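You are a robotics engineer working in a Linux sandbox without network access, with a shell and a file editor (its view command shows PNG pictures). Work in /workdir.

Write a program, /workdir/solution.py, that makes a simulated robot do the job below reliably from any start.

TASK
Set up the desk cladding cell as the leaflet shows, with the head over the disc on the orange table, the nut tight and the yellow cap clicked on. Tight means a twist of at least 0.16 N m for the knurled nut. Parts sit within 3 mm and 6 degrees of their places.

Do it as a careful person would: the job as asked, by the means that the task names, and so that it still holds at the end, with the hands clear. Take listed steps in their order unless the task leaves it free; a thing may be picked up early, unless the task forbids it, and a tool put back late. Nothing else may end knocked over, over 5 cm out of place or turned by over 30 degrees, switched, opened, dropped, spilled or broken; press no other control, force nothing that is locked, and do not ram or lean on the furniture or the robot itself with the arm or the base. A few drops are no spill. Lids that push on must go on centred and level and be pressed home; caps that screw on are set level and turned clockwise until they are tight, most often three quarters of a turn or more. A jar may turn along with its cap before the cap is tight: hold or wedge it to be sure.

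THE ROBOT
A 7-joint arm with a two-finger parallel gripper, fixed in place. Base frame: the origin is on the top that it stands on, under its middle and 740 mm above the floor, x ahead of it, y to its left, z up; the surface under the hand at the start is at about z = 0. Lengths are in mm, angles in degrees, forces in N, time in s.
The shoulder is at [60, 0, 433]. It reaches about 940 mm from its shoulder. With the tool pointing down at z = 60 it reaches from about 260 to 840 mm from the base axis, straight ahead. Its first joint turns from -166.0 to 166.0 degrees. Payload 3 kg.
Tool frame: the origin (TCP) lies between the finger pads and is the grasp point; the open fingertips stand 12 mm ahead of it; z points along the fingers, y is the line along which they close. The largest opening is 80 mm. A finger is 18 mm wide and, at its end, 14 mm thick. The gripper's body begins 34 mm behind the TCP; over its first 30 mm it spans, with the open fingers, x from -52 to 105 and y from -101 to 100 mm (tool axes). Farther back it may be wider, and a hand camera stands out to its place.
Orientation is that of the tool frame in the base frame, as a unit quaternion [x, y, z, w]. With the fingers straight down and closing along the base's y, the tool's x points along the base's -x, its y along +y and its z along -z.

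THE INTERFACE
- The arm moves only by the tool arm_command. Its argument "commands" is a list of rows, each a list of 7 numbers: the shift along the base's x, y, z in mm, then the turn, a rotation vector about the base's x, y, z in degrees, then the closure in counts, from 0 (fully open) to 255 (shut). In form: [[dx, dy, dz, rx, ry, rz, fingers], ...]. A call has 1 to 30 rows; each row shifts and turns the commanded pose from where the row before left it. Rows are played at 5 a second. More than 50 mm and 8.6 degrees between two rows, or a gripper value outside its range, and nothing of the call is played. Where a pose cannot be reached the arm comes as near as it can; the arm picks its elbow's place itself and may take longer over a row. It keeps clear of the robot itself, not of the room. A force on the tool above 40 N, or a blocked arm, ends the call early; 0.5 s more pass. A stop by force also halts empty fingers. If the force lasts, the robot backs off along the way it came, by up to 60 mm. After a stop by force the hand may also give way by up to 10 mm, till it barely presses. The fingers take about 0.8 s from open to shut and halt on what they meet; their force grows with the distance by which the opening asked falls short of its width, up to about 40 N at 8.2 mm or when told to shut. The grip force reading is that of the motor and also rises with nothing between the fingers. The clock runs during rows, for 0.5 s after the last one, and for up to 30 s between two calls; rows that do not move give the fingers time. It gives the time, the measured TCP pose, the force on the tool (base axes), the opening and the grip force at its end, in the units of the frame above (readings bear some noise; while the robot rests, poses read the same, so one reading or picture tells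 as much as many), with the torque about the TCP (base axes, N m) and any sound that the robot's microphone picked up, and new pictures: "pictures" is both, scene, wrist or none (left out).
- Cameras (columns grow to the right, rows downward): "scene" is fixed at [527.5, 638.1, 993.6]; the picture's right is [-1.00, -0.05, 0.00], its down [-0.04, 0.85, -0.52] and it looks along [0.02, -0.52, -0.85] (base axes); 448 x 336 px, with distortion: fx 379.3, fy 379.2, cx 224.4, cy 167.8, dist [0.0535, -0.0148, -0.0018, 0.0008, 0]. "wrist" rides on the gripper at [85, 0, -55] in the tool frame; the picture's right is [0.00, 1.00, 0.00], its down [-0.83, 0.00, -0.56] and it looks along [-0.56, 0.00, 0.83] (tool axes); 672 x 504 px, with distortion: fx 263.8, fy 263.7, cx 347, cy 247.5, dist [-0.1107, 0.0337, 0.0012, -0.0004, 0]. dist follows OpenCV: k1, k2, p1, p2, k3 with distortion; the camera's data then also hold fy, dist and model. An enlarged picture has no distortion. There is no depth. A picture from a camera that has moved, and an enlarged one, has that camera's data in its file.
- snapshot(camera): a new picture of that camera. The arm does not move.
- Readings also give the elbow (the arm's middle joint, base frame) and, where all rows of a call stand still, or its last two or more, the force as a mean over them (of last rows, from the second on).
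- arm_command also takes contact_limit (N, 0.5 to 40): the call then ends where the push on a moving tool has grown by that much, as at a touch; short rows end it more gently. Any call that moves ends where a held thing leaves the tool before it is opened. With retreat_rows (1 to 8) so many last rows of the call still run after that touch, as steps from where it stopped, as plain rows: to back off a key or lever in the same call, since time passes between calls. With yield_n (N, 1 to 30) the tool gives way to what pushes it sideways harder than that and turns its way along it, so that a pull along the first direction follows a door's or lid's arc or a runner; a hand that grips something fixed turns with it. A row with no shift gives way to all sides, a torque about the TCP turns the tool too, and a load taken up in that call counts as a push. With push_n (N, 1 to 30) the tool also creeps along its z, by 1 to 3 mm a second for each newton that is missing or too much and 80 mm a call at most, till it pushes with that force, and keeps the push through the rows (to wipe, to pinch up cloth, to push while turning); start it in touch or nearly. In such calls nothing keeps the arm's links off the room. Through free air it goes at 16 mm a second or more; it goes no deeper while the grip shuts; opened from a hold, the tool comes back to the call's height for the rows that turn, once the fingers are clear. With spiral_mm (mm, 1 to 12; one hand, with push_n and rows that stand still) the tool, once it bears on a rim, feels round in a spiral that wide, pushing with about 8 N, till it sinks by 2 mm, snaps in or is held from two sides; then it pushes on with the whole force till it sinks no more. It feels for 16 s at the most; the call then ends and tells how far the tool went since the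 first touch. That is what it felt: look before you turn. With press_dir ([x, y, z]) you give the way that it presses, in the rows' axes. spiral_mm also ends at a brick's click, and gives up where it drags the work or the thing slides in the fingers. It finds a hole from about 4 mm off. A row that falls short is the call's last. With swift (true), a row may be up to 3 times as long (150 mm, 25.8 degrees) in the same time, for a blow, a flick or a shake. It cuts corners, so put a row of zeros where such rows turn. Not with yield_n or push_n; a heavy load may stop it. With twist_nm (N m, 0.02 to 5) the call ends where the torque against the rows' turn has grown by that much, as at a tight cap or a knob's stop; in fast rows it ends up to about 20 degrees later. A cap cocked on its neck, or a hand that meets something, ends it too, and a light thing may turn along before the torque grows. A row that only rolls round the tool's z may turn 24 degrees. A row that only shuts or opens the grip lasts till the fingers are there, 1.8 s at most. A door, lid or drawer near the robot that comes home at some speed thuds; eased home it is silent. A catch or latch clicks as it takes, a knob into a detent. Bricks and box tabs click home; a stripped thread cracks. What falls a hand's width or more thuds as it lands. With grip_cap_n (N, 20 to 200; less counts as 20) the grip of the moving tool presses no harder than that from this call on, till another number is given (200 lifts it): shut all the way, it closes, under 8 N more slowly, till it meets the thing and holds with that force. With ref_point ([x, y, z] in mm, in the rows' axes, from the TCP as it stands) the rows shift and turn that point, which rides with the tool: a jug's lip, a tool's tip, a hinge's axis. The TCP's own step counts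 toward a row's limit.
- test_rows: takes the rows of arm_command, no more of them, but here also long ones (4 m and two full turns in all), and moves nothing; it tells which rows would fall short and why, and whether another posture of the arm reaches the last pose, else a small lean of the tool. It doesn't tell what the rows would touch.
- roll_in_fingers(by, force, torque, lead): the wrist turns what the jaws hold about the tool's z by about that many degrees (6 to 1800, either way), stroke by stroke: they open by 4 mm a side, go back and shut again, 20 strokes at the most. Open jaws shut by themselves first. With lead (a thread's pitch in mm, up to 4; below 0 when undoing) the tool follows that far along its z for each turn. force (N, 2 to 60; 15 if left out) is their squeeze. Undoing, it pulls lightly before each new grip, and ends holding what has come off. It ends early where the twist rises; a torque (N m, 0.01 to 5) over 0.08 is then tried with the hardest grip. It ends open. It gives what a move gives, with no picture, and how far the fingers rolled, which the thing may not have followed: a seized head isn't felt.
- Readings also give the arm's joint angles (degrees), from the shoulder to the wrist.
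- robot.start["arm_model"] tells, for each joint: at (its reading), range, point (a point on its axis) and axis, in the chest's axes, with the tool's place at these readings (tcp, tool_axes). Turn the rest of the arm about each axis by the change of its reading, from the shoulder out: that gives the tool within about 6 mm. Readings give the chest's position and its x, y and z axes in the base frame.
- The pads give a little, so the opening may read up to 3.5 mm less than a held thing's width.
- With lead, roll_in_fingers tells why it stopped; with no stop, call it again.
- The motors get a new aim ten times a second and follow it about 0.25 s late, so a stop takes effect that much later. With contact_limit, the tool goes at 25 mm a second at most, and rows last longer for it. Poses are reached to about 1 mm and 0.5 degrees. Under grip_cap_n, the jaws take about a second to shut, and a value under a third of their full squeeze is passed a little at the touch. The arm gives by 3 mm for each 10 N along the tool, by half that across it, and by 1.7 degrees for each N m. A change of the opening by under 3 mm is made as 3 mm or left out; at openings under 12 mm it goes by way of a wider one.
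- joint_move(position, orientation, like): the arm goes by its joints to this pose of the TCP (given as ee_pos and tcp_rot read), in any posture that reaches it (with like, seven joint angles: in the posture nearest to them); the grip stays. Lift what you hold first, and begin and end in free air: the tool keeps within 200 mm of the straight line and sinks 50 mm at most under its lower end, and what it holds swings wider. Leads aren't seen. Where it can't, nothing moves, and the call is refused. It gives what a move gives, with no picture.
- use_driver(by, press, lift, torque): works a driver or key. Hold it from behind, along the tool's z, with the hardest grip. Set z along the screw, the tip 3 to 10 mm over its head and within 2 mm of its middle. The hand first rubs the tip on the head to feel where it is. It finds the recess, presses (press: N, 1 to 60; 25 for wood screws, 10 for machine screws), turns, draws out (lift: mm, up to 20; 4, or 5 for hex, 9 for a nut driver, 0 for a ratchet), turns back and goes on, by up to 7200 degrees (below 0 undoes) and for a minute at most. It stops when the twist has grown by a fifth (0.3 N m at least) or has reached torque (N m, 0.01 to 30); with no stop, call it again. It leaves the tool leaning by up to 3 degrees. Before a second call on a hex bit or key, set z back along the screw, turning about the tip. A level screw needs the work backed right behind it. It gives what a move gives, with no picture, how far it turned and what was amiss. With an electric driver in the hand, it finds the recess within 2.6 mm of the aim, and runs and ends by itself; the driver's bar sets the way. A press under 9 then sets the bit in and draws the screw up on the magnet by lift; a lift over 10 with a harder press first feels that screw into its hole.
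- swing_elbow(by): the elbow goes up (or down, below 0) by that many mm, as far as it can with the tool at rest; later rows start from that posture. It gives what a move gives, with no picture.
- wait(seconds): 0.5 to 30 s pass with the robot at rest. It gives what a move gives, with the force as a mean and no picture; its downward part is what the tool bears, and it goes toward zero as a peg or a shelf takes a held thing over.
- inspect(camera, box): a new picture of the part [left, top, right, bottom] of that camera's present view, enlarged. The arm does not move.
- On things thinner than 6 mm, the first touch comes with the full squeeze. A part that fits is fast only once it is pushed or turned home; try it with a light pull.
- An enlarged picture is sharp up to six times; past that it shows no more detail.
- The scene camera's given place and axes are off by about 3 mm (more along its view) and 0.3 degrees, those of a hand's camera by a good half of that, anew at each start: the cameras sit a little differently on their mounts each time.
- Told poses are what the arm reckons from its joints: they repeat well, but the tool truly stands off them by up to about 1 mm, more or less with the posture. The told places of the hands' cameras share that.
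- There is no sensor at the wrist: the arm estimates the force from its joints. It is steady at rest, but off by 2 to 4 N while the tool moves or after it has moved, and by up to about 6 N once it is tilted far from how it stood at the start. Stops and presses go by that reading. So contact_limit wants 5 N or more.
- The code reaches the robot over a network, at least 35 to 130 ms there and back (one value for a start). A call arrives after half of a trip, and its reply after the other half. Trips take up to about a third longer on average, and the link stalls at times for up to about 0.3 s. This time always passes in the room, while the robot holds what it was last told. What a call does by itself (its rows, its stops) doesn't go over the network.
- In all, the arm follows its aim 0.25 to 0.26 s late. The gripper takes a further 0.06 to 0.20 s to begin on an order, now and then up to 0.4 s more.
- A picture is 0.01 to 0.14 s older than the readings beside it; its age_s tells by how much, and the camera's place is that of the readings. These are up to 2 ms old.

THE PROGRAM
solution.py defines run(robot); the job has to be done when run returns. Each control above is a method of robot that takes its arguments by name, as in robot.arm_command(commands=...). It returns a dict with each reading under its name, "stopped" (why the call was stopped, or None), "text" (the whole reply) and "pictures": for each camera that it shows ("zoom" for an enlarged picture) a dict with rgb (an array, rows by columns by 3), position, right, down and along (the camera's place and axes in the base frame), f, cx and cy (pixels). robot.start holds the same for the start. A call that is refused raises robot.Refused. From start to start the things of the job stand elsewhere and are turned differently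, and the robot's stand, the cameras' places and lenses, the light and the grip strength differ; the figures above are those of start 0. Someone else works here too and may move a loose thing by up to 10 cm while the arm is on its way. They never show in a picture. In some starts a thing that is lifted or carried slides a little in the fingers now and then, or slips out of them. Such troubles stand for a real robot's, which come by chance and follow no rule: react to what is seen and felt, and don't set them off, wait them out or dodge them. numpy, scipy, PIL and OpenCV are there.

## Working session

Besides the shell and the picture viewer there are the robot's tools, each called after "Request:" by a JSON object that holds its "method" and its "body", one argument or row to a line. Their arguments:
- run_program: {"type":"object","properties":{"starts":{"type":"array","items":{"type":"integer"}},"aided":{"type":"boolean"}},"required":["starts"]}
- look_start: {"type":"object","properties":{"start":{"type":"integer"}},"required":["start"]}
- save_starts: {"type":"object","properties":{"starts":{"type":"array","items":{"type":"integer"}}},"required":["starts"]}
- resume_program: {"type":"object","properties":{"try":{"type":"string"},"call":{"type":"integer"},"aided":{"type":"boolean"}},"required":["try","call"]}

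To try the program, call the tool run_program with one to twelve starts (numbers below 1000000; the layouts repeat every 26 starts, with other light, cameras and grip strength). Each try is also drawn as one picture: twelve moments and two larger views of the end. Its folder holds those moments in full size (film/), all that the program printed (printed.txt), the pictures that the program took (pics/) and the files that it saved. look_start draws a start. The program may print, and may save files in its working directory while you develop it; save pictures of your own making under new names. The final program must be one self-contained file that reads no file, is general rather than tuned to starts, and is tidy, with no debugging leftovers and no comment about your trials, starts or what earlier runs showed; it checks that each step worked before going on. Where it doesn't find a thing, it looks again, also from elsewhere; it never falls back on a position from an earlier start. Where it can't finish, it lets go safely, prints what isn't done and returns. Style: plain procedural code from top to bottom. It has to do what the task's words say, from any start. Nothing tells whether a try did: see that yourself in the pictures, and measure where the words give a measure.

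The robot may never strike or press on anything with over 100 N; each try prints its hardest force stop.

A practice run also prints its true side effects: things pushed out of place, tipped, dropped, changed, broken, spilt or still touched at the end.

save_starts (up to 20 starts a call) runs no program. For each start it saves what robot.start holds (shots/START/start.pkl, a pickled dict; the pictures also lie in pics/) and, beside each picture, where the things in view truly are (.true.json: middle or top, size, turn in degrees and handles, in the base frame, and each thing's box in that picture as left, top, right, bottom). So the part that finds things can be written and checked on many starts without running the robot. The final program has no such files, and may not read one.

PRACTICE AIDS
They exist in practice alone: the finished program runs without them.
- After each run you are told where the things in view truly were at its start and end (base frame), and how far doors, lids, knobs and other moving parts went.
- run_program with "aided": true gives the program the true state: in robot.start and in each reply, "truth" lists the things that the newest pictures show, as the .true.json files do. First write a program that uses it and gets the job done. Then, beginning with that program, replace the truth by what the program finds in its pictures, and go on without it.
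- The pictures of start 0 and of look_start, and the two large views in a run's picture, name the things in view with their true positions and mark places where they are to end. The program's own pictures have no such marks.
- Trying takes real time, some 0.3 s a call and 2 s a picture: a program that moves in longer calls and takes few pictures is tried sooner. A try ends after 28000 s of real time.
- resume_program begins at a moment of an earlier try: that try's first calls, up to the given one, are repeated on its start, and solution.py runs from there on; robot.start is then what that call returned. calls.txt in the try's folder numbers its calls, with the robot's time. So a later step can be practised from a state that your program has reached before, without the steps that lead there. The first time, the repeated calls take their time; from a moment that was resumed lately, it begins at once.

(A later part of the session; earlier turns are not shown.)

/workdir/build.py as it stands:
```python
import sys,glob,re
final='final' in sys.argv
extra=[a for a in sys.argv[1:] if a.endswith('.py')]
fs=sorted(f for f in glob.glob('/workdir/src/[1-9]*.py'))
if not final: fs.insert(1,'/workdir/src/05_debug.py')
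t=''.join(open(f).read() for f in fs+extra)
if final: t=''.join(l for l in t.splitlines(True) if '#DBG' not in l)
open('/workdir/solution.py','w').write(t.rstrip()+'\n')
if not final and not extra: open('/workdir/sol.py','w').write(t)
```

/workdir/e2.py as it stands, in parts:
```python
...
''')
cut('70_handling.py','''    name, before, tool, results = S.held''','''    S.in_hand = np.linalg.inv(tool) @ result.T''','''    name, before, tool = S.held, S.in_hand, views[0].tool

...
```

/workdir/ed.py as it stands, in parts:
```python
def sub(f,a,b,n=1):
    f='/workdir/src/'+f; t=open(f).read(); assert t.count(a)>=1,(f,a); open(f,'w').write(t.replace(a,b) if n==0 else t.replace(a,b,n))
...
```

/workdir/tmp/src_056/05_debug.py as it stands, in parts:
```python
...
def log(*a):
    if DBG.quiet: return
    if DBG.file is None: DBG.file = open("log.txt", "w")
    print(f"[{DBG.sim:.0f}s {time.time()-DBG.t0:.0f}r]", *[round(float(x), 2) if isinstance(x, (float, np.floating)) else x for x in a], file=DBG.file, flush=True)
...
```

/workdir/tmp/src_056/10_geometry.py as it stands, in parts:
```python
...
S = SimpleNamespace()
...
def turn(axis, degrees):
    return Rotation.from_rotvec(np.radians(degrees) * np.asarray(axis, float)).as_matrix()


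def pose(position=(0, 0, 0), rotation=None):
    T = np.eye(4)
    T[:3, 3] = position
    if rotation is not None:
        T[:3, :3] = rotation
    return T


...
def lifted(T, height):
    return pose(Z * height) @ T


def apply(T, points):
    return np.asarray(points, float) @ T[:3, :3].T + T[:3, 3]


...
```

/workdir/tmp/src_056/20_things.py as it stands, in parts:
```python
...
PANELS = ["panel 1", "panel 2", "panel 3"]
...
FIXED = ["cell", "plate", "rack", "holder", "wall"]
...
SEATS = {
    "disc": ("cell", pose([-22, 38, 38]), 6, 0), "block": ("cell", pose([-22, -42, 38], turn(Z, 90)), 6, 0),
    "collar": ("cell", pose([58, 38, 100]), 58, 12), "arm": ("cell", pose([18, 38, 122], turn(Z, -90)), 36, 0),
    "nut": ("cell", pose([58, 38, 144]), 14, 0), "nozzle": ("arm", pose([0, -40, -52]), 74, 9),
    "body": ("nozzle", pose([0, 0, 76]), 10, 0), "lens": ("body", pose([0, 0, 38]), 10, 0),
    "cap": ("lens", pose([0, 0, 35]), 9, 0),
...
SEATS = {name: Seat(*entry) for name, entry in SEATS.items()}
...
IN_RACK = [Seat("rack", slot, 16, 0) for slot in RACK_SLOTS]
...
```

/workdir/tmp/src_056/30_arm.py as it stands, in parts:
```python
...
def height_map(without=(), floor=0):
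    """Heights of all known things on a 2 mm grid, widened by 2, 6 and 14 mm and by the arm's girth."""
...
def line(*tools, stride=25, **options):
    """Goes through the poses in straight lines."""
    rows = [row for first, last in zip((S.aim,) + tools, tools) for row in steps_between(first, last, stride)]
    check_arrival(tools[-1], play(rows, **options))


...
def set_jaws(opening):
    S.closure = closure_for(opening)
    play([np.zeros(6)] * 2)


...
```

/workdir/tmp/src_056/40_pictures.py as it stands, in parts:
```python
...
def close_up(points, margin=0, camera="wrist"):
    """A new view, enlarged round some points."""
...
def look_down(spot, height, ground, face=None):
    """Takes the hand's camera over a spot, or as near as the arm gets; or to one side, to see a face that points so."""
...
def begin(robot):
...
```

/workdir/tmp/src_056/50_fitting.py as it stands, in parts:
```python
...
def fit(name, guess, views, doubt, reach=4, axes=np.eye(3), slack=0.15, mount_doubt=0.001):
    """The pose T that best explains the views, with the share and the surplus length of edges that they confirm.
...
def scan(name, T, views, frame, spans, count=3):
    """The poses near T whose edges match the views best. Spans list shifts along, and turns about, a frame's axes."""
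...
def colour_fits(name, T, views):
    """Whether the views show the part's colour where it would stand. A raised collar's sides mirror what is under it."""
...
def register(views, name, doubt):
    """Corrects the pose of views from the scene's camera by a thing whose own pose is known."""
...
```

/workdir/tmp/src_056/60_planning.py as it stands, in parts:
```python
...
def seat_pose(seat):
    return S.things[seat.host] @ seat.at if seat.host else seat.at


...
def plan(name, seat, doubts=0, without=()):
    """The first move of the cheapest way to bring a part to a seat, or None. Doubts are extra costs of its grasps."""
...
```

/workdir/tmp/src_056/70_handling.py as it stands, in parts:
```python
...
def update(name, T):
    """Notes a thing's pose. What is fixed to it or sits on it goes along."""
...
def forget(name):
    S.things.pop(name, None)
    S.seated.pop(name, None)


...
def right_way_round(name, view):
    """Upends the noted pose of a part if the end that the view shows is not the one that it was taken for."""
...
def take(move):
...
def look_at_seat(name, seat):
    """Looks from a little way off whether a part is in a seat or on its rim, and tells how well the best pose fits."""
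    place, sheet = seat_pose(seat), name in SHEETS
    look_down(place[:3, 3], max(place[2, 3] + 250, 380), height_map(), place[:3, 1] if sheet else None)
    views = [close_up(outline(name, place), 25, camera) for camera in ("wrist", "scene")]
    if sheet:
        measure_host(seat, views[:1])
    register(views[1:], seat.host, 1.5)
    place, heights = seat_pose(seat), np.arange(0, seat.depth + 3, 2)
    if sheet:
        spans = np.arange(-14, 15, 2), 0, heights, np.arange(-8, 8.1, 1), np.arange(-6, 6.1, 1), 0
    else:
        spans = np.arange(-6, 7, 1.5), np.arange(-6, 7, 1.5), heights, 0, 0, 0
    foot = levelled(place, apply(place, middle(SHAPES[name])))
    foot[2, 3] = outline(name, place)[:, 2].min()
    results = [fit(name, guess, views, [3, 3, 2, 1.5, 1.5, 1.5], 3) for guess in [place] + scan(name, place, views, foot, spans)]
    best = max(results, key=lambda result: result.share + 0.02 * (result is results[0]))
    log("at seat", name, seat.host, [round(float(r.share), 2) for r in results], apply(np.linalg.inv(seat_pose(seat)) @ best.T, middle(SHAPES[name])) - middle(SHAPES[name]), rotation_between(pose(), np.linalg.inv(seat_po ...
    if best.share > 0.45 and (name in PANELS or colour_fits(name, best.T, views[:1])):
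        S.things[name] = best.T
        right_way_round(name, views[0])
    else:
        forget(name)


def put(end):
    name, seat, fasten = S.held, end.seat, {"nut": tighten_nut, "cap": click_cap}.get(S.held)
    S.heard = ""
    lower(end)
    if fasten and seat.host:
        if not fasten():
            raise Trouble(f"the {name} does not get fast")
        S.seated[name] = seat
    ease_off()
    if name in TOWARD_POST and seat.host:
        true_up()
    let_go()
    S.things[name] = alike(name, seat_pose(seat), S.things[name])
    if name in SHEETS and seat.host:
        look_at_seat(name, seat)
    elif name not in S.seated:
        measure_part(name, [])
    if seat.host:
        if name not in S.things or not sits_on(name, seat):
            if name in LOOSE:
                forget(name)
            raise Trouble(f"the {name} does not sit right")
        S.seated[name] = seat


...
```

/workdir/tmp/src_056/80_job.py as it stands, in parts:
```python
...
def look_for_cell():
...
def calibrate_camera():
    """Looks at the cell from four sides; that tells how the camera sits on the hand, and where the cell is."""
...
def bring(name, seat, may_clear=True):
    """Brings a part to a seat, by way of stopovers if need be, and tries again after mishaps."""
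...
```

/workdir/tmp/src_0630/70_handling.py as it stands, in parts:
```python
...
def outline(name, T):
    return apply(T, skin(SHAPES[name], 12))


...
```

View /workdir/tmp/m.png

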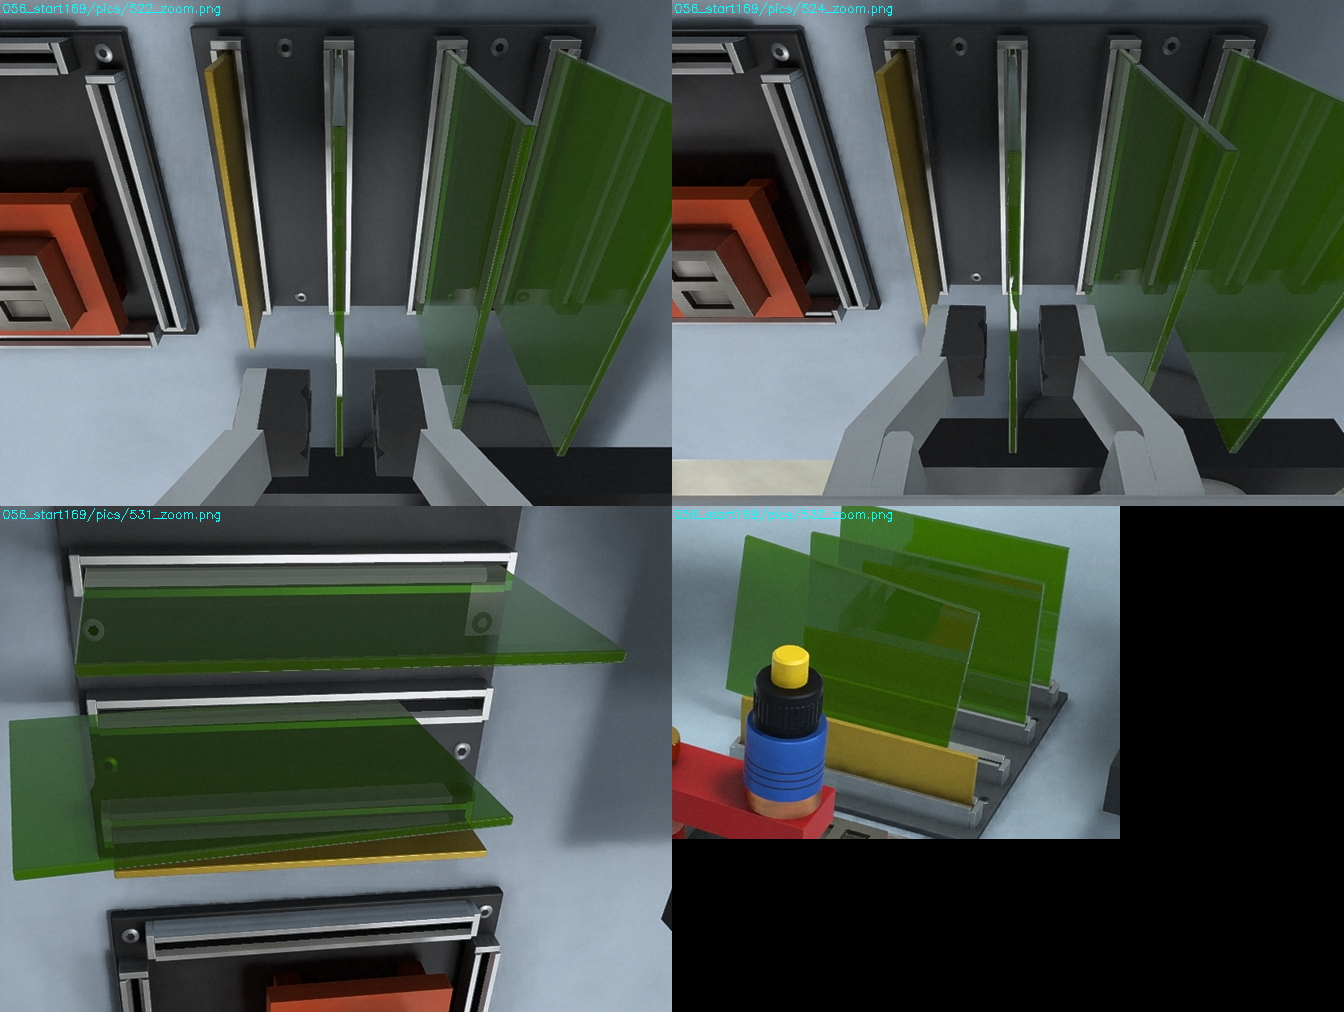

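```bash
cd /workdir && cat src/60_planning.py
```

```text
# ---------------------------------------------------------------- choosing grasps

@lru_cache(None)
def grasps(name):
    """The tool poses in a part's frame that hold it, each with the jaws' width and a cost."""
    found, points = [], skin(SHAPES[name], 4)
    for lean in range(-170, 181, 10):
        R = turn(Y, lean) @ DOWN
        pads = [(pose([x, y, z], turn(Z, spin) @ R), width, cost) for x, y, z, spin, width, cost in GRIPS[name]]
        stand_off = np.sign(R[2, 2]) * (9 * np.abs(R[2]).sum() + 0.4)
        pads += [(pose([x, stand_off, 26], turn(X, 90) @ R), 52, 1 + x / 70) for x in EDGE_GRIPS.get(name, ())]
        found += [(tool, width, cost) for pad, width, cost in pads for tool in [pad @ pose(-PAD * Z)]
                  if distance(HAND, unapply(tool, points)).min() > 4
                  and distance(SHAPES[name], apply(tool, skin(fingers(width + JAW_ROOM), 4))).min() > -0.5]
    return [np.array(column) for column in zip(*found)]


def variants(name, T):
    """The poses of a part that look the same as this one."""
    spins = np.array([0] if name == "arm" else range(0, 360, 15) if name in ROUND else [0, 180])
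    if name in ROUND and abs(T[2, 2]) < 0.98:
        spins = np.degrees(np.arctan2(T[2, 1], T[2, 0])) + np.array([0, 180])
    poses = [T @ pose(rotation=turn(Z, spin)) for spin in spins]
    return np.array(poses + [upended(name, other) for other in poses if name in REVERSIBLE and T[2, 2] < 0.3])


def alike(name, T, near):
    """The variant of a part's pose that is turned most like another pose."""
    if name in ROUND:
        return pose(T[:3, 3], swing(near[:3, 2], T[:3, 2]) @ near[:3, :3])
    return min(variants(name, T), key=lambda other: np.linalg.norm(rotation_between(other, near)))


def seat_pose(seat):
    return S.things[seat.host] @ seat.at if seat.host else seat.at


def stances(name, seat, putting):
    """The poses that a part may have in the fingers at a seat, and which of them are tipped.

    A sheet may be taken, and a little less racked, askew. A part may be put on the desk by an edge, to tip onto its face.
    """
    stands, tipped = variants(name, seat_pose(seat)), []
    if name in SHEETS and seat.host != "plate" and stands[0, 2, 2] > 0.85:
        pivot, tilts = (Z * 0, (0, -4, 4)) if seat.host else (Z * (SHAPES[name][0][4] - 9), range(-25, 26, 5))
        stands = np.concatenate([stands @ about(pivot, [0, 0, 0, tilt, 0, 0]) for tilt in tilts])
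    elif putting and not seat.host and name in LOOSE:
        for T, axis in product(stands, (X, -X, Y, -Y)):
            tilted = [T @ about(middle(SHAPES[name]), [0, 0, 0, *tilt * axis]) for tilt in (45, 25, 14)]
            lowest = [outline(name, on_edge)[:, 2].min() for on_edge in tilted]
            tipped += [lifted(tilted[k], -lowest[k]) for k in (1, 2) if lowest[k - 1] < lowest[k]][:1]
    return np.array([*stands, *tipped]), np.arange(len(stands) + len(tipped)) >= len(stands)


def options_at(name, seat, ground, choice=None, putting=True):
    """For each grasp, the best way to stand at a seat with it: its cost, the part's pose, a drop, and joint angles."""
    holds, widths, hold_costs = choice or grasps(name)
    stands, tipped = stances(name, seat, putting)
    tools = stands[:, None] @ holds
    cost, drop, joints = np.full(tools.shape[:2], np.inf), np.zeros(tools.shape[:2]), np.zeros(tools.shape[:2] + (7,))
    askew = np.abs(tools[..., 2, 1])
    usable = (tools[..., 2, 2] < (-0.995 if seat is SEATS["nut"] else -0.42)) & ((askew < 0.15) | (name in SHEETS))
    usable &= (hold_costs < ROUGH) | (seat.host is None)
    usable &= (widths > 10) | (tools[..., 2, 3] > outline(name, stands[0])[:, 2].max() - 32) | (name != "guard")
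    for width in set(widths):
        chosen = usable & (widths == width)
        jaws = np.concatenate([skin(fingers(width + room), 3) for room in (1, JAW_ROOM)])
        tight, wide = (np.minimum(headroom(heights, tools[chosen], jaws), headroom(heights, tools[chosen], skin(HAND, 7)) - 3)
                       for heights in (ground.tight, ground.wide))
        drop[chosen] = np.maximum(0, 1.4 - tight)
        cost[chosen] = np.where(drop[chosen] > seat.drop, np.inf, drop[chosen] / 10 + 1.2 * (wide < tight - 3) * (wide < 1))
    lean = np.arccos(np.clip(-tools[..., 2, 2], -1, 1))
    cost += lean + 2 * lean ** 2 + 12 * askew * (name in SHEETS) + ROUGH * tipped[:, None]
    chosen = np.isfinite(cost)
    if chosen.any():
        joints[chosen], effort = postures(tools[chosen], ground, seat.depth + 50 if seat.host else 70)
        cost[chosen] += effort
    best = cost.argmin(0), np.arange(len(holds))
    return SimpleNamespace(seat=seat, cost=cost[best], to_leave=cost[~tipped].min(0), stand=stands[best[0]], drop=drop[best],
                           joints=joints[best])


def free_spot(ground):
    """A place on the desk with room round it, at an easy distance from the robot."""
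    spots = apply(S.things["cell"], np.stack(np.meshgrid(range(-240, 121, 10), range(130, 561, 10), 0), -1).reshape(-1, 3))
    room = 2 * cv2.distanceTransform((ground.bare < 1).astype(np.uint8), cv2.DIST_L2, 5)[map_index(spots)]
    reach = np.linalg.norm(spots[:, :2] - S.shoulder[:2], axis=1)
    return spots[np.argmax(np.minimum(room, 125) - 0.35 * np.maximum(np.abs(reach - 520) - 50, 0))]


def stopovers(name, ground):
    """Seats at which a part can be put down, to be taken anew."""
    slots = [seat for seat in IN_RACK * (name in SHEETS) + ON_END_IN_RACK * (name == "guard")
             if ground.tight[map_index(seat_pose(seat)[:3, 3])] < 40]
    spot = free_spot(ground)
    rests = [ON_CONE, TIP_UP] if name == "nozzle" else [rest for rest in RESTS.get(name, []) if rest != ON_HEAD]
    turns = [turn(Z, yaw) @ turn(rest, 1) for rest in rests
             for yaw in range(0, 1 if name in ROUND and rest == UPRIGHT else 360, 45)]
    return slots + [IN_TUBE] * (name == "nozzle") + [Seat(None, resting(name, rotation, spot), 0, 0) for rotation in turns]


def overhung(name, without):
    """Whether another loose part lies on this one."""
    above = height_map([other for other in S.things if other not in LOOSE or other in (name, *without, *S.seated)])
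    points = apply(S.things[name], skin(SHAPES[name], 3))
    return (above.bare[map_index(points)] > points[:, 2].max() + 2).any()


def plan(name, seat, doubts=0, without=()):
    """The first move of the cheapest way to bring a part to a seat, or None. Doubts are extra costs of its grasps."""
    ground, here = height_map((name, *without)), S.things[name]
    holds, widths, hold_costs = choice = [column.copy() for column in grasps(name)]
    if S.held:
        holds[S.grasp] = np.linalg.inv(S.in_hand)
    elif name not in S.seated and overhung(name, without):
        return None
    source = Seat(None, here, S.seated[name].depth if name in S.seated else 20, 0)
    stops = [options_at(name, place, ground, choice, place is seat) for place in (source, seat)]
    stops[0].to_leave = np.where(np.arange(len(holds)) == S.grasp, 0, np.inf) if S.held else stops[0].cost + doubts
    stops[1].cost += doubts
    if (stops[0].to_leave + stops[1].cost + hold_costs).min() > REGRASP:
        stops += [options_at(name, place, ground, choice) for place in stopovers(name, ground)]
    moves = np.array([[first.to_leave + last.cost for last in stops] for first in stops]) + hold_costs + REGRASP
    rest_of_way = np.where(np.arange(len(stops)) == 1, 0, np.inf)
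    for _ in stops:
        rest_of_way[2:] = (moves.min(2) + rest_of_way).min(1)[2:]
    total = moves[0] + rest_of_way[:, None]
    if not np.isfinite(total.min()):
        return None
    to, k = np.unravel_index(total.argmin(), total.shape)
    ends = [SimpleNamespace(seat=stop.seat, stance=np.linalg.inv(seat_pose(stop.seat)) @ stop.stand[k], drop=stop.drop[k],
                            joints=stop.joints[k]) for stop in (stops[0], stops[to])]
    log("plan", name, "to", ends[1].seat.host, "final" if to == 1 else "stopover", "cost", total.min() - REGRASP, stops[0].to_leave[k], stops[to].cost[k], "grip", apply(holds[k], PAD * Z), "leans", [round(angle(-Z, (seat_pose(e.seat) @ e.stance @ holds[k])[:3, 2])) for e in ends], "askew", [round(90 - angle(-Z, (seat_pose(e.seat) @ e.stance @ holds[k])[:3, 1])) for e in ends], "drop", ends[1].drop)  #DBG
    return SimpleNamespace(name=name, grasp=k, hold=holds[k], width=widths[k], source=ends[0], target=ends[1])


def on_its_edge(name):
    """Whether the part is the arm and stands on a long edge. The jaws can't lay it flat from there; it has to be tipped."""
    return name == "arm" and abs(S.things[name][2, 2]) < 0.5


def corridors(name, ground, steps):
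    """The headings and lengths, in steps of 5 mm, by which a part can be slid, each with the room that it gains."""
    low, tall = (2 * cv2.distanceTransform((ground.bare < height).astype(np.uint8), cv2.DIST_L2, 5) for height in (1, 45))
    room, lengths, found = np.minimum(low, 30) + np.minimum(tall, 130) / 2, np.arange(0, 101, 5), []
    points = apply(S.things[name], skin(SHAPES[name], 5))
    for heading in range(0, 360, 5):
        way = turn(Z, heading) @ X
        moved = points + lengths[:, None, None] * way
        rubbing = (moved[..., 2] + 3 < ground.bare[map_index(moved)]).sum(1)
        merit = room[map_index(moved)].mean(1) - np.abs(np.linalg.norm(moved[:, 0, :2] - S.shoulder[:2], axis=1) - 520) / 15
        merit[14] += 2 * TIPPING * (on_its_edge(name) and abs(way @ S.things[name][:3, 2]) > 0.997)
        found += [(heading, lengths[k], merit[k] - merit[0]) for k in steps if rubbing[:k + 1].max() <= rubbing[0] + 2]
    return found


def strokes_to_try(name, height, ground):
    """Ways to push a part, the simplest first: a corridor, four turns of the tool, its opening and its height."""
    ways = [way for way in corridors(name, ground, (8, 14, 20)) if way[2] > 3]
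    plain = product(ways, range(0, 360, 90), [0], range(-25, 26, 5), (-0.1, 0.1), (0, 78), [min(3.5, 0.35 * height)])
    strokes = np.array([(*way, *rest) for way, *rest in plain]).reshape(-1, 9)
    varied = strokes + S.chance.normal(size=strokes.shape) * [0, 0, 0, 0, 7, 10, 12, 0, 0]
    varied[:, 8] += S.chance.random(len(varied)) ** 2 * 0.6 * height
    strokes = np.concatenate([strokes, varied])
    strokes[strokes[:, 2] > TIPPING, 8] = 0.65 * height
    costs = np.abs(strokes[:, 4:]) @ [1 / 3, 1 / 5, 1 / 3, 1 / 40, 1] - strokes[:, 2] + 3 * S.chance.random(len(strokes))
    return strokes[costs.argsort()]


def plan_push(name):
    """A stroke of the fingers that pushes a part into the open, or None. A stroke that is to tip it rises as it goes."""
    ground, crowded, hand = height_map([name]), height_map(), skin(HAND, 9)
    points, centre = apply(S.things[name], skin(SHAPES[name], 5)), apply(S.things[name], middle(SHAPES[name]))
    foot, height = points[:, 2].min(), np.ptp(points[:, 2])
    for margins, stroke in product((("tight", "wide"), ("bare", "tight")), strokes_to_try(name, height, ground)):
        heading, length, gain, spin, skew, lean, askew, opening, tip = stroke
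        way, R = turn(Z, heading) @ X, turn(Z, heading + spin + skew) @ turn(Y, lean) @ turn(X, askew) @ DOWN
        jaws = skin(fingers(opening), 4)
        finger = jaws[(jaws[:, 1] * R[2, 1] <= 0) | (opening == 0)] @ R.T
        low = finger[finger[:, 2] - finger[:, 2].min() <= max(height - tip, 0)]
        front = low[low @ way > (low @ way).max() - 3].mean(0)
        rear = centre + way * (((points - centre) @ way).min() - 3)
        tools = np.tile(pose([*(rear - front)[:2], max(foot, 0) + tip - finger[:, 2].min()], R), (25, 1, 1))
        tools[:, :3, 3] += np.linspace(-4, length + 2, 25)[:, None] * (way + 0.2 * Z * (gain > TIPPING))
        checks = product(((crowded, tools[:1]), (ground, tools)), zip(margins, (jaws, hand)))
        if all(headroom(getattr(heights, margin), poses, solid).min() > 0.6 * min(tip, 3.3)
               for (heights, poses), (margin, solid) in checks):
            joints, effort = postures(tools[[0, -1]], ground, 70)
            if effort.max() < 6 and np.abs(joints[0] - joints[1]).max() < 1:
                log("push", name, tools[0, :3, 3], tools[-1, :3, 3], margins, stroke, effort)  #DBG
                return Stroke(tools[0], tools[-1], joints[0], opening, False)


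def shifts_to_try(name, ground):
    """Shifts by which to drag a part: first those that end where it is easy to take, then those that gain room."""
    ways = sorted(corridors(name, ground, range(2, 21)), key=lambda way: -way[2] * S.chance.uniform(0.4, 1))
    shifts, worths = [length * turn(Z, heading) @ X for heading, length, _ in ways], np.array([way[2] for way in ways])
    for k in range(0, len(ways), 1 + len(ways) // 50):
        there = Seat(None, pose(shifts[k]) @ S.things[name], 20, 0)
        worths[k] += max(0, 100 - 8 * options_at(name, there, ground, putting=False).cost.min())
    return [shifts[k] for k in np.argsort(-worths * S.chance.uniform(0.8, 1, len(ways)))[:200] if worths[k] > 3]


def plan_drag(name):
    """A stroke by which the shut fingertips, pressed on top of a part, drag it into the open, or None."""
    ground, tips, T = height_map([name]), skin(fingers(0), 4), S.things[name]
    half_height, starts, costs = 2 if name in SHEETS else np.ptp(outline(name, T)[:, 2]) / 2, [], []
    for x, lean, yaw in product((-70, -35, 0, 35, 70) if name in SHEETS else [0], range(-30, 31, 10), range(0, 360, 15)):
        R = turn(Z, yaw) @ turn(Y, lean) @ DOWN
        lowest = tips[tips @ R[2] < (tips @ R[2]).min() + 0.1].mean(0)
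        starts.append(pose(apply(T, middle(SHAPES[name]) + x * X) + half_height * Z - R @ lowest, R))
        costs.append(abs(lean) / 20 + abs(x) / 70 + S.chance.random())
    starts, hand = np.array(starts)[np.argsort(costs)], np.concatenate([skin(HAND, 9), tips - 3 * Z])
    for shift in shifts_to_try(name, ground):
        clear = starts
        for share in np.linspace(0, 1, 11):
            clear = clear[headroom(ground.wide, pose(share * shift) @ clear, hand) > 2] if len(clear) else clear
        if len(clear):
            (joints, effort), (later, later_effort) = (postures(tools[:40], ground, 70) for tools in (clear, pose(shift) @ clear))
            effort += later_effort + 9 * (np.abs(joints - later).max(1) > 1) + np.arange(len(effort)) / 20
            k = effort.argmin()
            if effort[k] < 7:
                log("drag", name, clear[k, :3, 3], shift, "lean", angle(-Z, clear[k, :3, 2]), effort[k])  #DBG
                return Stroke(clear[k], pose(shift) @ clear[k], joints[k], 0, True)


def hemmed_in_later(name):
    """Whether the parts that go on before this one would leave no way to take it."""
    if name not in S.things or np.linalg.norm(unapply(S.things["cell"], S.things[name][:3, 3])[:2]) > 240:
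        return False
    now = dict(S.things)
    for other in LOOSE[:LOOSE.index(name)]:
        S.things[other] = seat_pose(SEATS[other])
    ground = height_map([other for other in LOOSE[LOOSE.index(name):]])
    S.things = now
    return np.isinf(options_at(name, Seat(None, now[name], 20, 0), ground, putting=False).cost).all()
```

```bash
cd /workdir && cat > tmp/e1.py <<'EOF'
from ed import sub
sub('70_handling.py', '''    """Looks from a little way off whether a part is in a seat or on its rim, and tells how well the best pose fits."""''',
'''    """Looks from a little way off whether a part is in a seat or on its rim. A panel may ride far out on a slot's end."""''')
sub('70_handling.py', '''        spans = np.arange(-14, 15, 2), 0, heights, np.arange(-8, 8.1, 1), np.arange(-6, 6.1, 1), 0
    else:
        spans = np.arange(-6, 7, 1.5), np.arange(-6, 7, 1.5), heights, 0, 0, 0
''', '''        searches = [(np.arange(-14, 15, 2), 0, heights, np.arange(-8, 8.1, 1), np.arange(-6, 6.1, 1), 0)]
    else:
        searches = [(np.arange(-6, 7, 1.5), np.arange(-6, 7, 1.5), heights, 0, 0, 0)]
    if name in PANELS:
        searches.append((np.arange(-70, 71, 2), 0, heights[3:8], np.arange(-7, 7.1, 1), np.arange(-9, 9.1, 1), 0))
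''')
s=open('src/70_handling.py').read()
a=s.index('    results = [fit(name, guess, views, [3, 3, 2, 1.5, 1.5, 1.5], 3)'); b=s.index('\n\ndef put(end):')
old=s[a:b]; lines=old.rstrip('\n').split('\n')
new='''    for spans in searches:
        results = [fit(name, guess, views, [3, 3, 2, 1.5, 1.5, 1.5], 3) for guess in [place] + scan(name, place, views, foot, spans)]
        best = max(results, key=lambda result: result.share + 0.02 * (result is results[0]))
    '''+lines[2]+'''
        if best.share > 0.45 and (name in PANELS or colour_fits(name, best.T, views[:1])):
            S.things[name] = best.T
            return right_way_round(name, views[0])
    forget(name)
'''
open('src/70_handling.py','w').write(s.replace(old,new))
EOF
PYTHONPATH=. python3 tmp/e1.py; sed -n '/^def look_at_seat/,/^def put/p' src/70_handling.py | cut -c1-150
cat > tmp/exp5.py <<'EOF'


def run(robot):
    begin(robot)
    cell = look_for_cell()
    S.things.update({name: cell for name in FIXED}, leaflet=cell @ pose([170, 320, 0], turn(Y, 27)))
    for name, seat in zip(["guard"] + PANELS, IN_RACK):
        S.things[name], S.seated[name] = seat_pose(seat), seat
    calibrate_camera()
    from_afar = [close_up(outline("cell", S.things["cell"]), 25, "scene")]
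    look_down(apply(S.things["cell"], [80, 420, 0]), 480, height_map(floor=100))
    from_afar = [close_up(outline("cell", S.things["cell"]), 25, "scene")]
    for doubt in 7, 3:
        register(from_afar, "plate", doubt)
    S.cameras["scene"].T = from_afar[0].T
    try:
        for name, along in ("panel 1", 32), ("panel 2", -45):
            move = plan(name, SEATS[name]); take(move)
            line(pose(S.things["cell"][:3, 0] * along - 14 * Z) @ S.aim)
            set_jaws(20); set_jaws(20); line(lifted(S.aim, 60)); S.closure = 255; S.held = None; forget(name)
            log("DROPPED", name)
            bring(name, SEATS[name])
            log("DONE", name)
    except Trouble as trouble:
        print("Gave up:", trouble)
EOF
python3 build.py tmp/exp5.py
```

```text
def look_at_seat(name, seat):
    """Looks from a little way off whether a part is in a seat or on its rim. A panel may ride far out on a slot's end."""
    place, sheet = seat_pose(seat), name in SHEETS
    look_down(place[:3, 3], max(place[2, 3] + 250, 380), height_map(), place[:3, 1] if sheet else None)
    views = [close_up(outline(name, place), 25, camera) for camera in ("wrist", "scene")]
    if sheet:
        measure_host(seat, views[:1])
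    register(views[1:], seat.host, 1.5)
    place, heights = seat_pose(seat), np.arange(0, seat.depth + 3, 2)
    if sheet:
        searches = [(np.arange(-14, 15, 2), 0, heights, np.arange(-8, 8.1, 1), np.arange(-6, 6.1, 1), 0)]
    else:
        searches = [(np.arange(-6, 7, 1.5), np.arange(-6, 7, 1.5), heights, 0, 0, 0)]
    if name in PANELS:
        searches.append((np.arange(-70, 71, 2), 0, heights[3:8], np.arange(-7, 7.1, 1), np.arange(-9, 9.1, 1), 0))
    foot = levelled(place, apply(place, middle(SHAPES[name])))
    foot[2, 3] = outline(name, place)[:, 2].min()
    for spans in searches:
        results = [fit(name, guess, views, [3, 3, 2, 1.5, 1.5, 1.5], 3) for guess in [place] + scan(name, place, views, foot, spans)]
        best = max(results, key=lambda result: result.share + 0.02 * (result is results[0]))
        log("at seat", name, seat.host, [round(float(r.share), 2) for r in results], apply(np.linalg.inv(seat_pose(seat)) @ best.T, middle(SHAPES[name
        if best.share > 0.45 and (name in PANELS or colour_fits(name, best.T, views[:1])):
            S.things[name] = best.T
            return right_way_round(name, views[0])
    forget(name)


def put(end):
```

Request:
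{"method": "run_program", "body": {
  "starts": [169],
  "aided": true
}}

```text
start 169: the program ran to its end; ended at 167 s after 77 calls; force stops 1, the hardest at 40 N; side effects: cell screen back is still touched; picture: runs/057_start169/film.png
truly, at the start (base frame, mm): workpiece disc middle [168.0, 755.0, 9.0], turned -117.0 degrees; small die block middle [458.0, 407.0, 12.0], turned -14.0 degrees; height collar middle [152.0, 492.0, 11.0], turned -75.0 degrees; head arm middle [325.0, 646.0, 11.0], turned 14.0 degrees; powder nozzle middle [470.0, 502.0, 43.0], turned -16.0 degrees; head body middle [245.0, 574.0, 24.0], turned 95.0 degrees; lens barrel middle [313.0, 503.0, 22.0], turned 74.0 degrees; green screen panel middle [325.0, 67.0, 69.0], turned 0.0 degrees; green screen panel middle [325.0, 11.0, 69.0], turned 0.0 degrees; green screen panel middle [325.0, 123.0, 69.0], turned 0.0 degrees; gold spatter guard middle [325.0, 179.0, 32.0], turned 0.0 degrees; knurled nut middle [329.0, 779.0, 8.0], turned 178.0 degrees; yellow dust cap middle [403.0, 722.0, 8.0], turned 88.0 degrees
truly, at the end (base frame, mm): workpiece disc middle [168.0, 755.0, 9.0], turned -117.0 degrees; small die block middle [458.0, 407.0, 12.0], turned -14.0 degrees; height collar middle [152.0, 492.0, 11.0], turned -75.0 degrees; head arm middle [325.0, 646.0, 11.0], turned 14.0 degrees; powder nozzle middle [470.0, 502.0, 43.0], turned -16.0 degrees; head body middle [245.0, 574.0, 24.0], turned 95.0 degrees; lens barrel middle [313.0, 503.0, 22.0], turned 74.0 degrees; green screen panel middle [285.0, 73.0, 78.0], turned 0.0 degrees; green screen panel middle [325.0, 11.0, 69.0], turned 0.0 degrees; green screen panel middle [310.0, 455.0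, 71.0], turned 0.0 degrees; gold spatter guard middle [325.0, 179.0, 32.0], turned 0.0 degrees; knurled nut middle [329.0, 779.0, 8.0], turned 178.0 degrees; yellow dust cap middle [403.0, 722.0, 8.0], turned 88.0 degrees
Gave up: the arm stopped 71 mm short: the force on the tool passed its limit at 40 N (the readings are from after the stop); the commanded pose is now the measured one
```

```bash
cd /workdir; grep -E "DROPPED|DONE|at seat|seated|TROUBLE|plan |part panel|grip " runs/057_start169/log.txt | cut -c1-220
```

```text
[26s 31r] plan panel 1 to plate final cost 1.34 1.07 0.27 grip [  0.   0. 107.] leans [10, 10] askew [0, 0] drop 0.0
[43s 37r] part panel 1 share 0.37 0.43 moved [-0.01  0.58  0.  ] [-0.34 -0.    0.14]
[46s 39r] part panel 1 share 0.38 0.58 moved [-0.05  0.88 -0.  ] [ 0.42  0.   -0.24]
[49s 41r] grip panel 1 4 3.6 [0.5 0.3 1.1]
[55s 44r] DROPPED panel 1
[58s 52r] at seat panel 1 rack [0.16, 0.34, 0.37, 0.23] [ 4.02 -0.09  5.99] [ 0.37 -5.41  0.42]
[58s 62r] at seat panel 1 rack [0.16, 0.64, 0.68, 0.66] [21.02  1.24  6.01] [-0.12 -5.62  0.29]
[58s 62r] seated panel 1 21.9 5.62 TRUE-EST [-0.1 -0.9  1.6] tilt 6/5.6
[58s 71r] plan panel 1 to plate final cost 1.29 0.62 0.67 grip [  0.   0. 107.] leans [14, 20] askew [0, 0] drop 0.0
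[86s 82r] part panel 1 share 0.61 0.58 moved [ 0.01 -1.44  0.  ] [-0.29 -0.    0.04]
[88s 84r] part panel 1 share 0.65 0.8 moved [ 0.   -0.43  0.  ] [-0.57 -0.01 -0.12]
[92s 86r] grip panel 1 4 3.6 [0.1 1.3 0. ]
[128s 130r] at seat panel 1 plate [0.67, 0.67, 0.67, 0.66] [-0.25  0.37 -0.7 ] [ 0.48 -0.01  0.2 ]
[128s 130r] seated panel 1 0.44 0.52 TRUE-EST [ 0.5 -0.   1.3] tilt 0/0.5
[128s 130r] DONE panel 1
[128s 141r] plan panel 2 to plate final cost 1.97 1.24 0.33 grip [-10.   0. 107.] leans [10, 10] askew [0, 0] drop 0.0
[151s 149r] part panel 2 share 0.46 0.48 moved [0.   0.22 0.  ] [-1.06 -0.   -0.3 ]
[153s 152r] part panel 2 share 0.43 0.46 moved [-0.    0.01  0.  ] [-0.04  0.   -0.01]
[157s 154r] grip panel 2 4 3.8 [0.4 0.7 1.3]
[164s 161r] DROPPED panel 2
```

```bash
cd /workdir && tail -22 runs/057_start169/log.txt | cut -c1-230; ls runs/057_start169/film
```

```text
[128s 141r] plan panel 2 to plate final cost 1.97 1.24 0.33 grip [-10.   0. 107.] leans [10, 10] askew [0, 0] drop 0.0
[145s 146r]    . [293.6, 383.6, 336.2] F [0.7, 0.4, -0.4] op 15.6 0.1 q [ 56 -12   2 150   9  35   5]
[145s 146r] travel 0 0 to [336.84  65.77 185.86] q [  13.   -5.    0.  170.    5.   25. -172.]
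[148s 147r]    . [363.4, 222.4, 251.9] F [0.7, 1.0, 0.2] op 15.6 0.0 q [ 36  -8   0 160   7  30 -82]
[151s 148r]    . [336.3, 65.7, 185.8] F [0.4, -0.3, 0.3] op 15.6 0.0 q [  18   -5   -5  170    4   24 -171]
[151s 149r]       view 22
[151s 149r] part panel 2 share 0.46 0.48 moved [0.   0.22 0.  ] [-1.06 -0.   -0.3 ]
[153s 150r]    . [336.6, 66.8, 145.9] F [1.8, 0.3, 0.4] op 15.6 0.0 q [  18    6   -4  169    7   16 -172]
[153s 152r]       view 23
[153s 152r] part panel 2 share 0.43 0.46 moved [-0.    0.01  0.  ] [-0.04  0.   -0.01]
[156s 153r]    . [336.6, 67.0, 115.5] F [0.3, 0.4, 1.3] op 15.6 0.0 q [  13   14    2  167    7    9 -172]
[157s 154r]    . [336.7, 67.2, 115.6] F [0.4, 0.7, 1.3] op 3.8 40.2 q [  12   14    2  167    7    9 -173]
[157s 154r] grip panel 2 4 3.8 [0.4 0.7 1.3]
[158s 156r]    . [335.8, 66.5, 151.3] F [0.7, 0.4, -2.6] op 3.6 39.4 q [  13    4    1  169    5   17 -171]
[160s 158r]    . [291.9, 66.2, 138.3] F [-0.7, 0.3, -0.5] op 3.6 39.4 q [  59    7  -33  174   35   12 -189]
[161s 159r]    . [291.8, 66.3, 137.8] F [0.2, -0.5, 0.0] op 19.6 0.1 q [  59    7  -33  174   36   12 -190]
[162s 159r]    . [291.8, 66.3, 137.8] F [0.2, -0.2, 0.0] op 19.6 0.0 q [  59    7  -33  174   36   12 -190]
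[164s 161r]    . [291.5, 66.0, 198.2] F [-0.6, 0.7, -1.9] op 19.6 0.1 q [ 141   31 -107  174   56   42 -201]
[164s 161r] DROPPED panel 2
[164s 161r] travel 0 1 to [379.57  74.91 332.42] q [ 11. -26.   0. 160.   7.  55. -85.]
[167s 162r]    . [247.0, 69.9, 160.1] F [0.8, -0.5, 2.2] op 19.6 0.1 q [ 117   20  -87  171   47   46 -181] stopped: the force on the tool passed its limit at 40 N (the readings are from after the stop); the commanded pose is now 
[167s 162r]    posture off [ 42.  20. -34.   6.  17.  -7. -39.]
00_0s.png
01_15s.png
02_22s.png
03_46s.png
04_58s.png
05_88s.png
06_94s.png
07_106s.png
08_120s.png
09_145s.png
10_153s.png
11_167s.png
```

View /workdir/runs/057_start169/film.png

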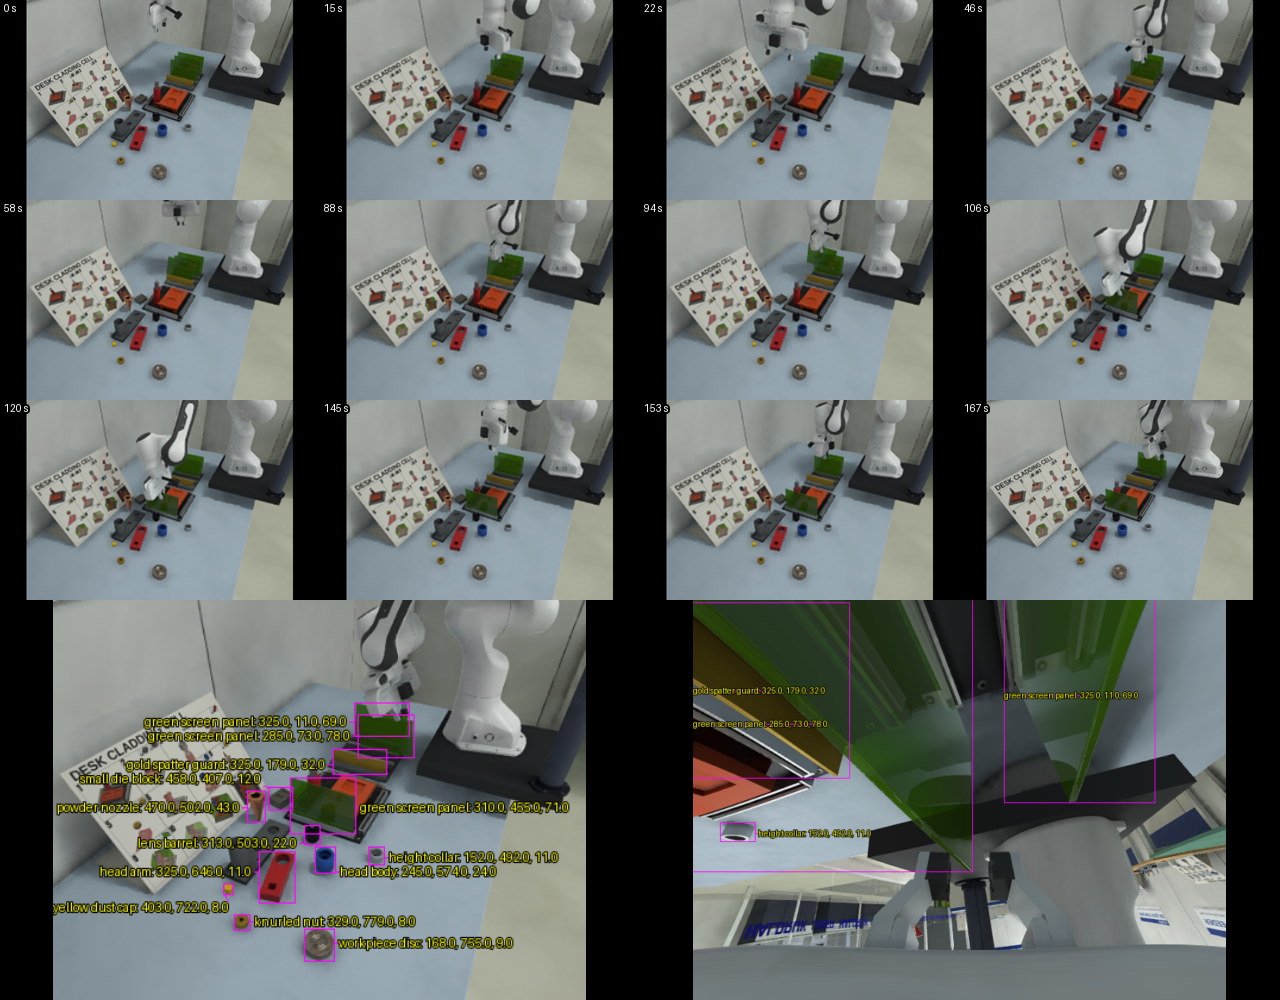

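```bash
cd /workdir; python3 build.py final && python3 -m py_compile solution.py && diff tmp/solution_056.py solution.py; head -32 solution.py; grep -nE "open\(|pickle|DBG|dbg|print\(|import " solution.py; grep -niE "trial|start [0-9]|earlier run|practice|truth" solution.py; awk 'length>135' solution.py | wc -l
```

```text
1612c1612
<     """Looks from a little way off whether a part is in a seat or on its rim, and tells how well the best pose fits."""
---
>     """Looks from a little way off whether a part is in a seat or on its rim. A panel may ride far out on a slot's end."""
1621c1621
<         spans = np.arange(-14, 15, 2), 0, heights, np.arange(-8, 8.1, 1), np.arange(-6, 6.1, 1), 0
---
>         searches = [(np.arange(-14, 15, 2), 0, heights, np.arange(-8, 8.1, 1), np.arange(-6, 6.1, 1), 0)]
1623c1623,1625
<         spans = np.arange(-6, 7, 1.5), np.arange(-6, 7, 1.5), heights, 0, 0, 0
---
>         searches = [(np.arange(-6, 7, 1.5), np.arange(-6, 7, 1.5), heights, 0, 0, 0)]
>     if name in PANELS:
>         searches.append((np.arange(-70, 71, 2), 0, heights[3:8], np.arange(-7, 7.1, 1), np.arange(-9, 9.1, 1), 0))
1626,1632c1628,1634
<     results = [fit(name, guess, views, [3, 3, 2, 1.5, 1.5, 1.5], 3) for guess in [place] + scan(name, place, views, foot, spans)]
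<     best = max(results, key=lambda result: result.share + 0.02 * (result is results[0]))
<     if best.share > 0.45 and (name in PANELS or colour_fits(name, best.T, views[:1])):
<         S.things[name] = best.T
<         right_way_round(name, views[0])
<     else:
<         forget(name)
---
>     for spans in searches:
>         results = [fit(name, guess, views, [3, 3, 2, 1.5, 1.5, 1.5], 3) for guess in [place] + scan(name, place, views, foot, spans)]
>         best = max(results, key=lambda result: result.share + 0.02 * (result is results[0]))
>         if best.share > 0.45 and (name in PANELS or colour_fits(name, best.T, views[:1])):
>             S.things[name] = best.T
>             return right_way_round(name, views[0])
>     forget(name)
"""Sets up the desk cladding cell in the leaflet's order.

Every thing is a solid made of boxes and rods. Its edges are fitted to the hand camera's pictures,
grasps and paths are checked against a height map of the desk, and each part is measured once more
in the hand, over its place, and after it is let go. Lengths are in mm; poses are 4 x 4 matrices.
"""
from collections import namedtuple
from contextlib import suppress
from functools import lru_cache
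from itertools import islice, product
from types import SimpleNamespace

import cv2
import numpy as np
from scipy.fft import fft2, ifft2
from scipy.linalg import block_diag
from scipy.ndimage import gaussian_filter
from scipy.spatial.transform import Rotation


class Trouble(Exception):
    """A step did not go as it should."""


Seat = namedtuple("Seat", "host at depth drop")
Stroke = namedtuple("Stroke", "start end joints opening drags")
S = SimpleNamespace()
X, Y, Z = np.eye(3)


# ---------------------------------------------------------------- poses and solids

7:from collections import namedtuple
8:from contextlib import suppress
9:from functools import lru_cache
10:from itertools import islice, product
11:from types import SimpleNamespace
13:import cv2
14:import numpy as np
15:from scipy.fft import fft2, ifft2
16:from scipy.linalg import block_diag
17:from scipy.ndimage import gaussian_filter
18:from scipy.spatial.transform import Rotation
1916:        print("Gave up:", trouble)
1919:    print("Not done: " + ", ".join(left) if left else "The cell is set up.")
612:    """The postures along a clear way from one way up to another that swerves by a posture found by trial, or None."""
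622:    """Shifts and drops the stops of a winding way, by trial, to make it short and roomy."""
0
```

```bash
cd /workdir && sed -i 's/swerves by a posture found by trial, or None/swerves by the best of some random postures, or None/; s/of a winding way, by trial, to make it/of a winding way, by random search, to make it/' src/30_arm.py && python3 build.py final && python3 -m py_compile solution.py && grep -n "random postures\|random search" solution.py && cp solution.py tmp/solution_058.py
```

```text
612:    """The postures along a clear way from one way up to another that swerves by the best of some random postures, or None."""
622:    """Shifts and drops the stops of a winding way, by random search, to make it short and roomy."""
```

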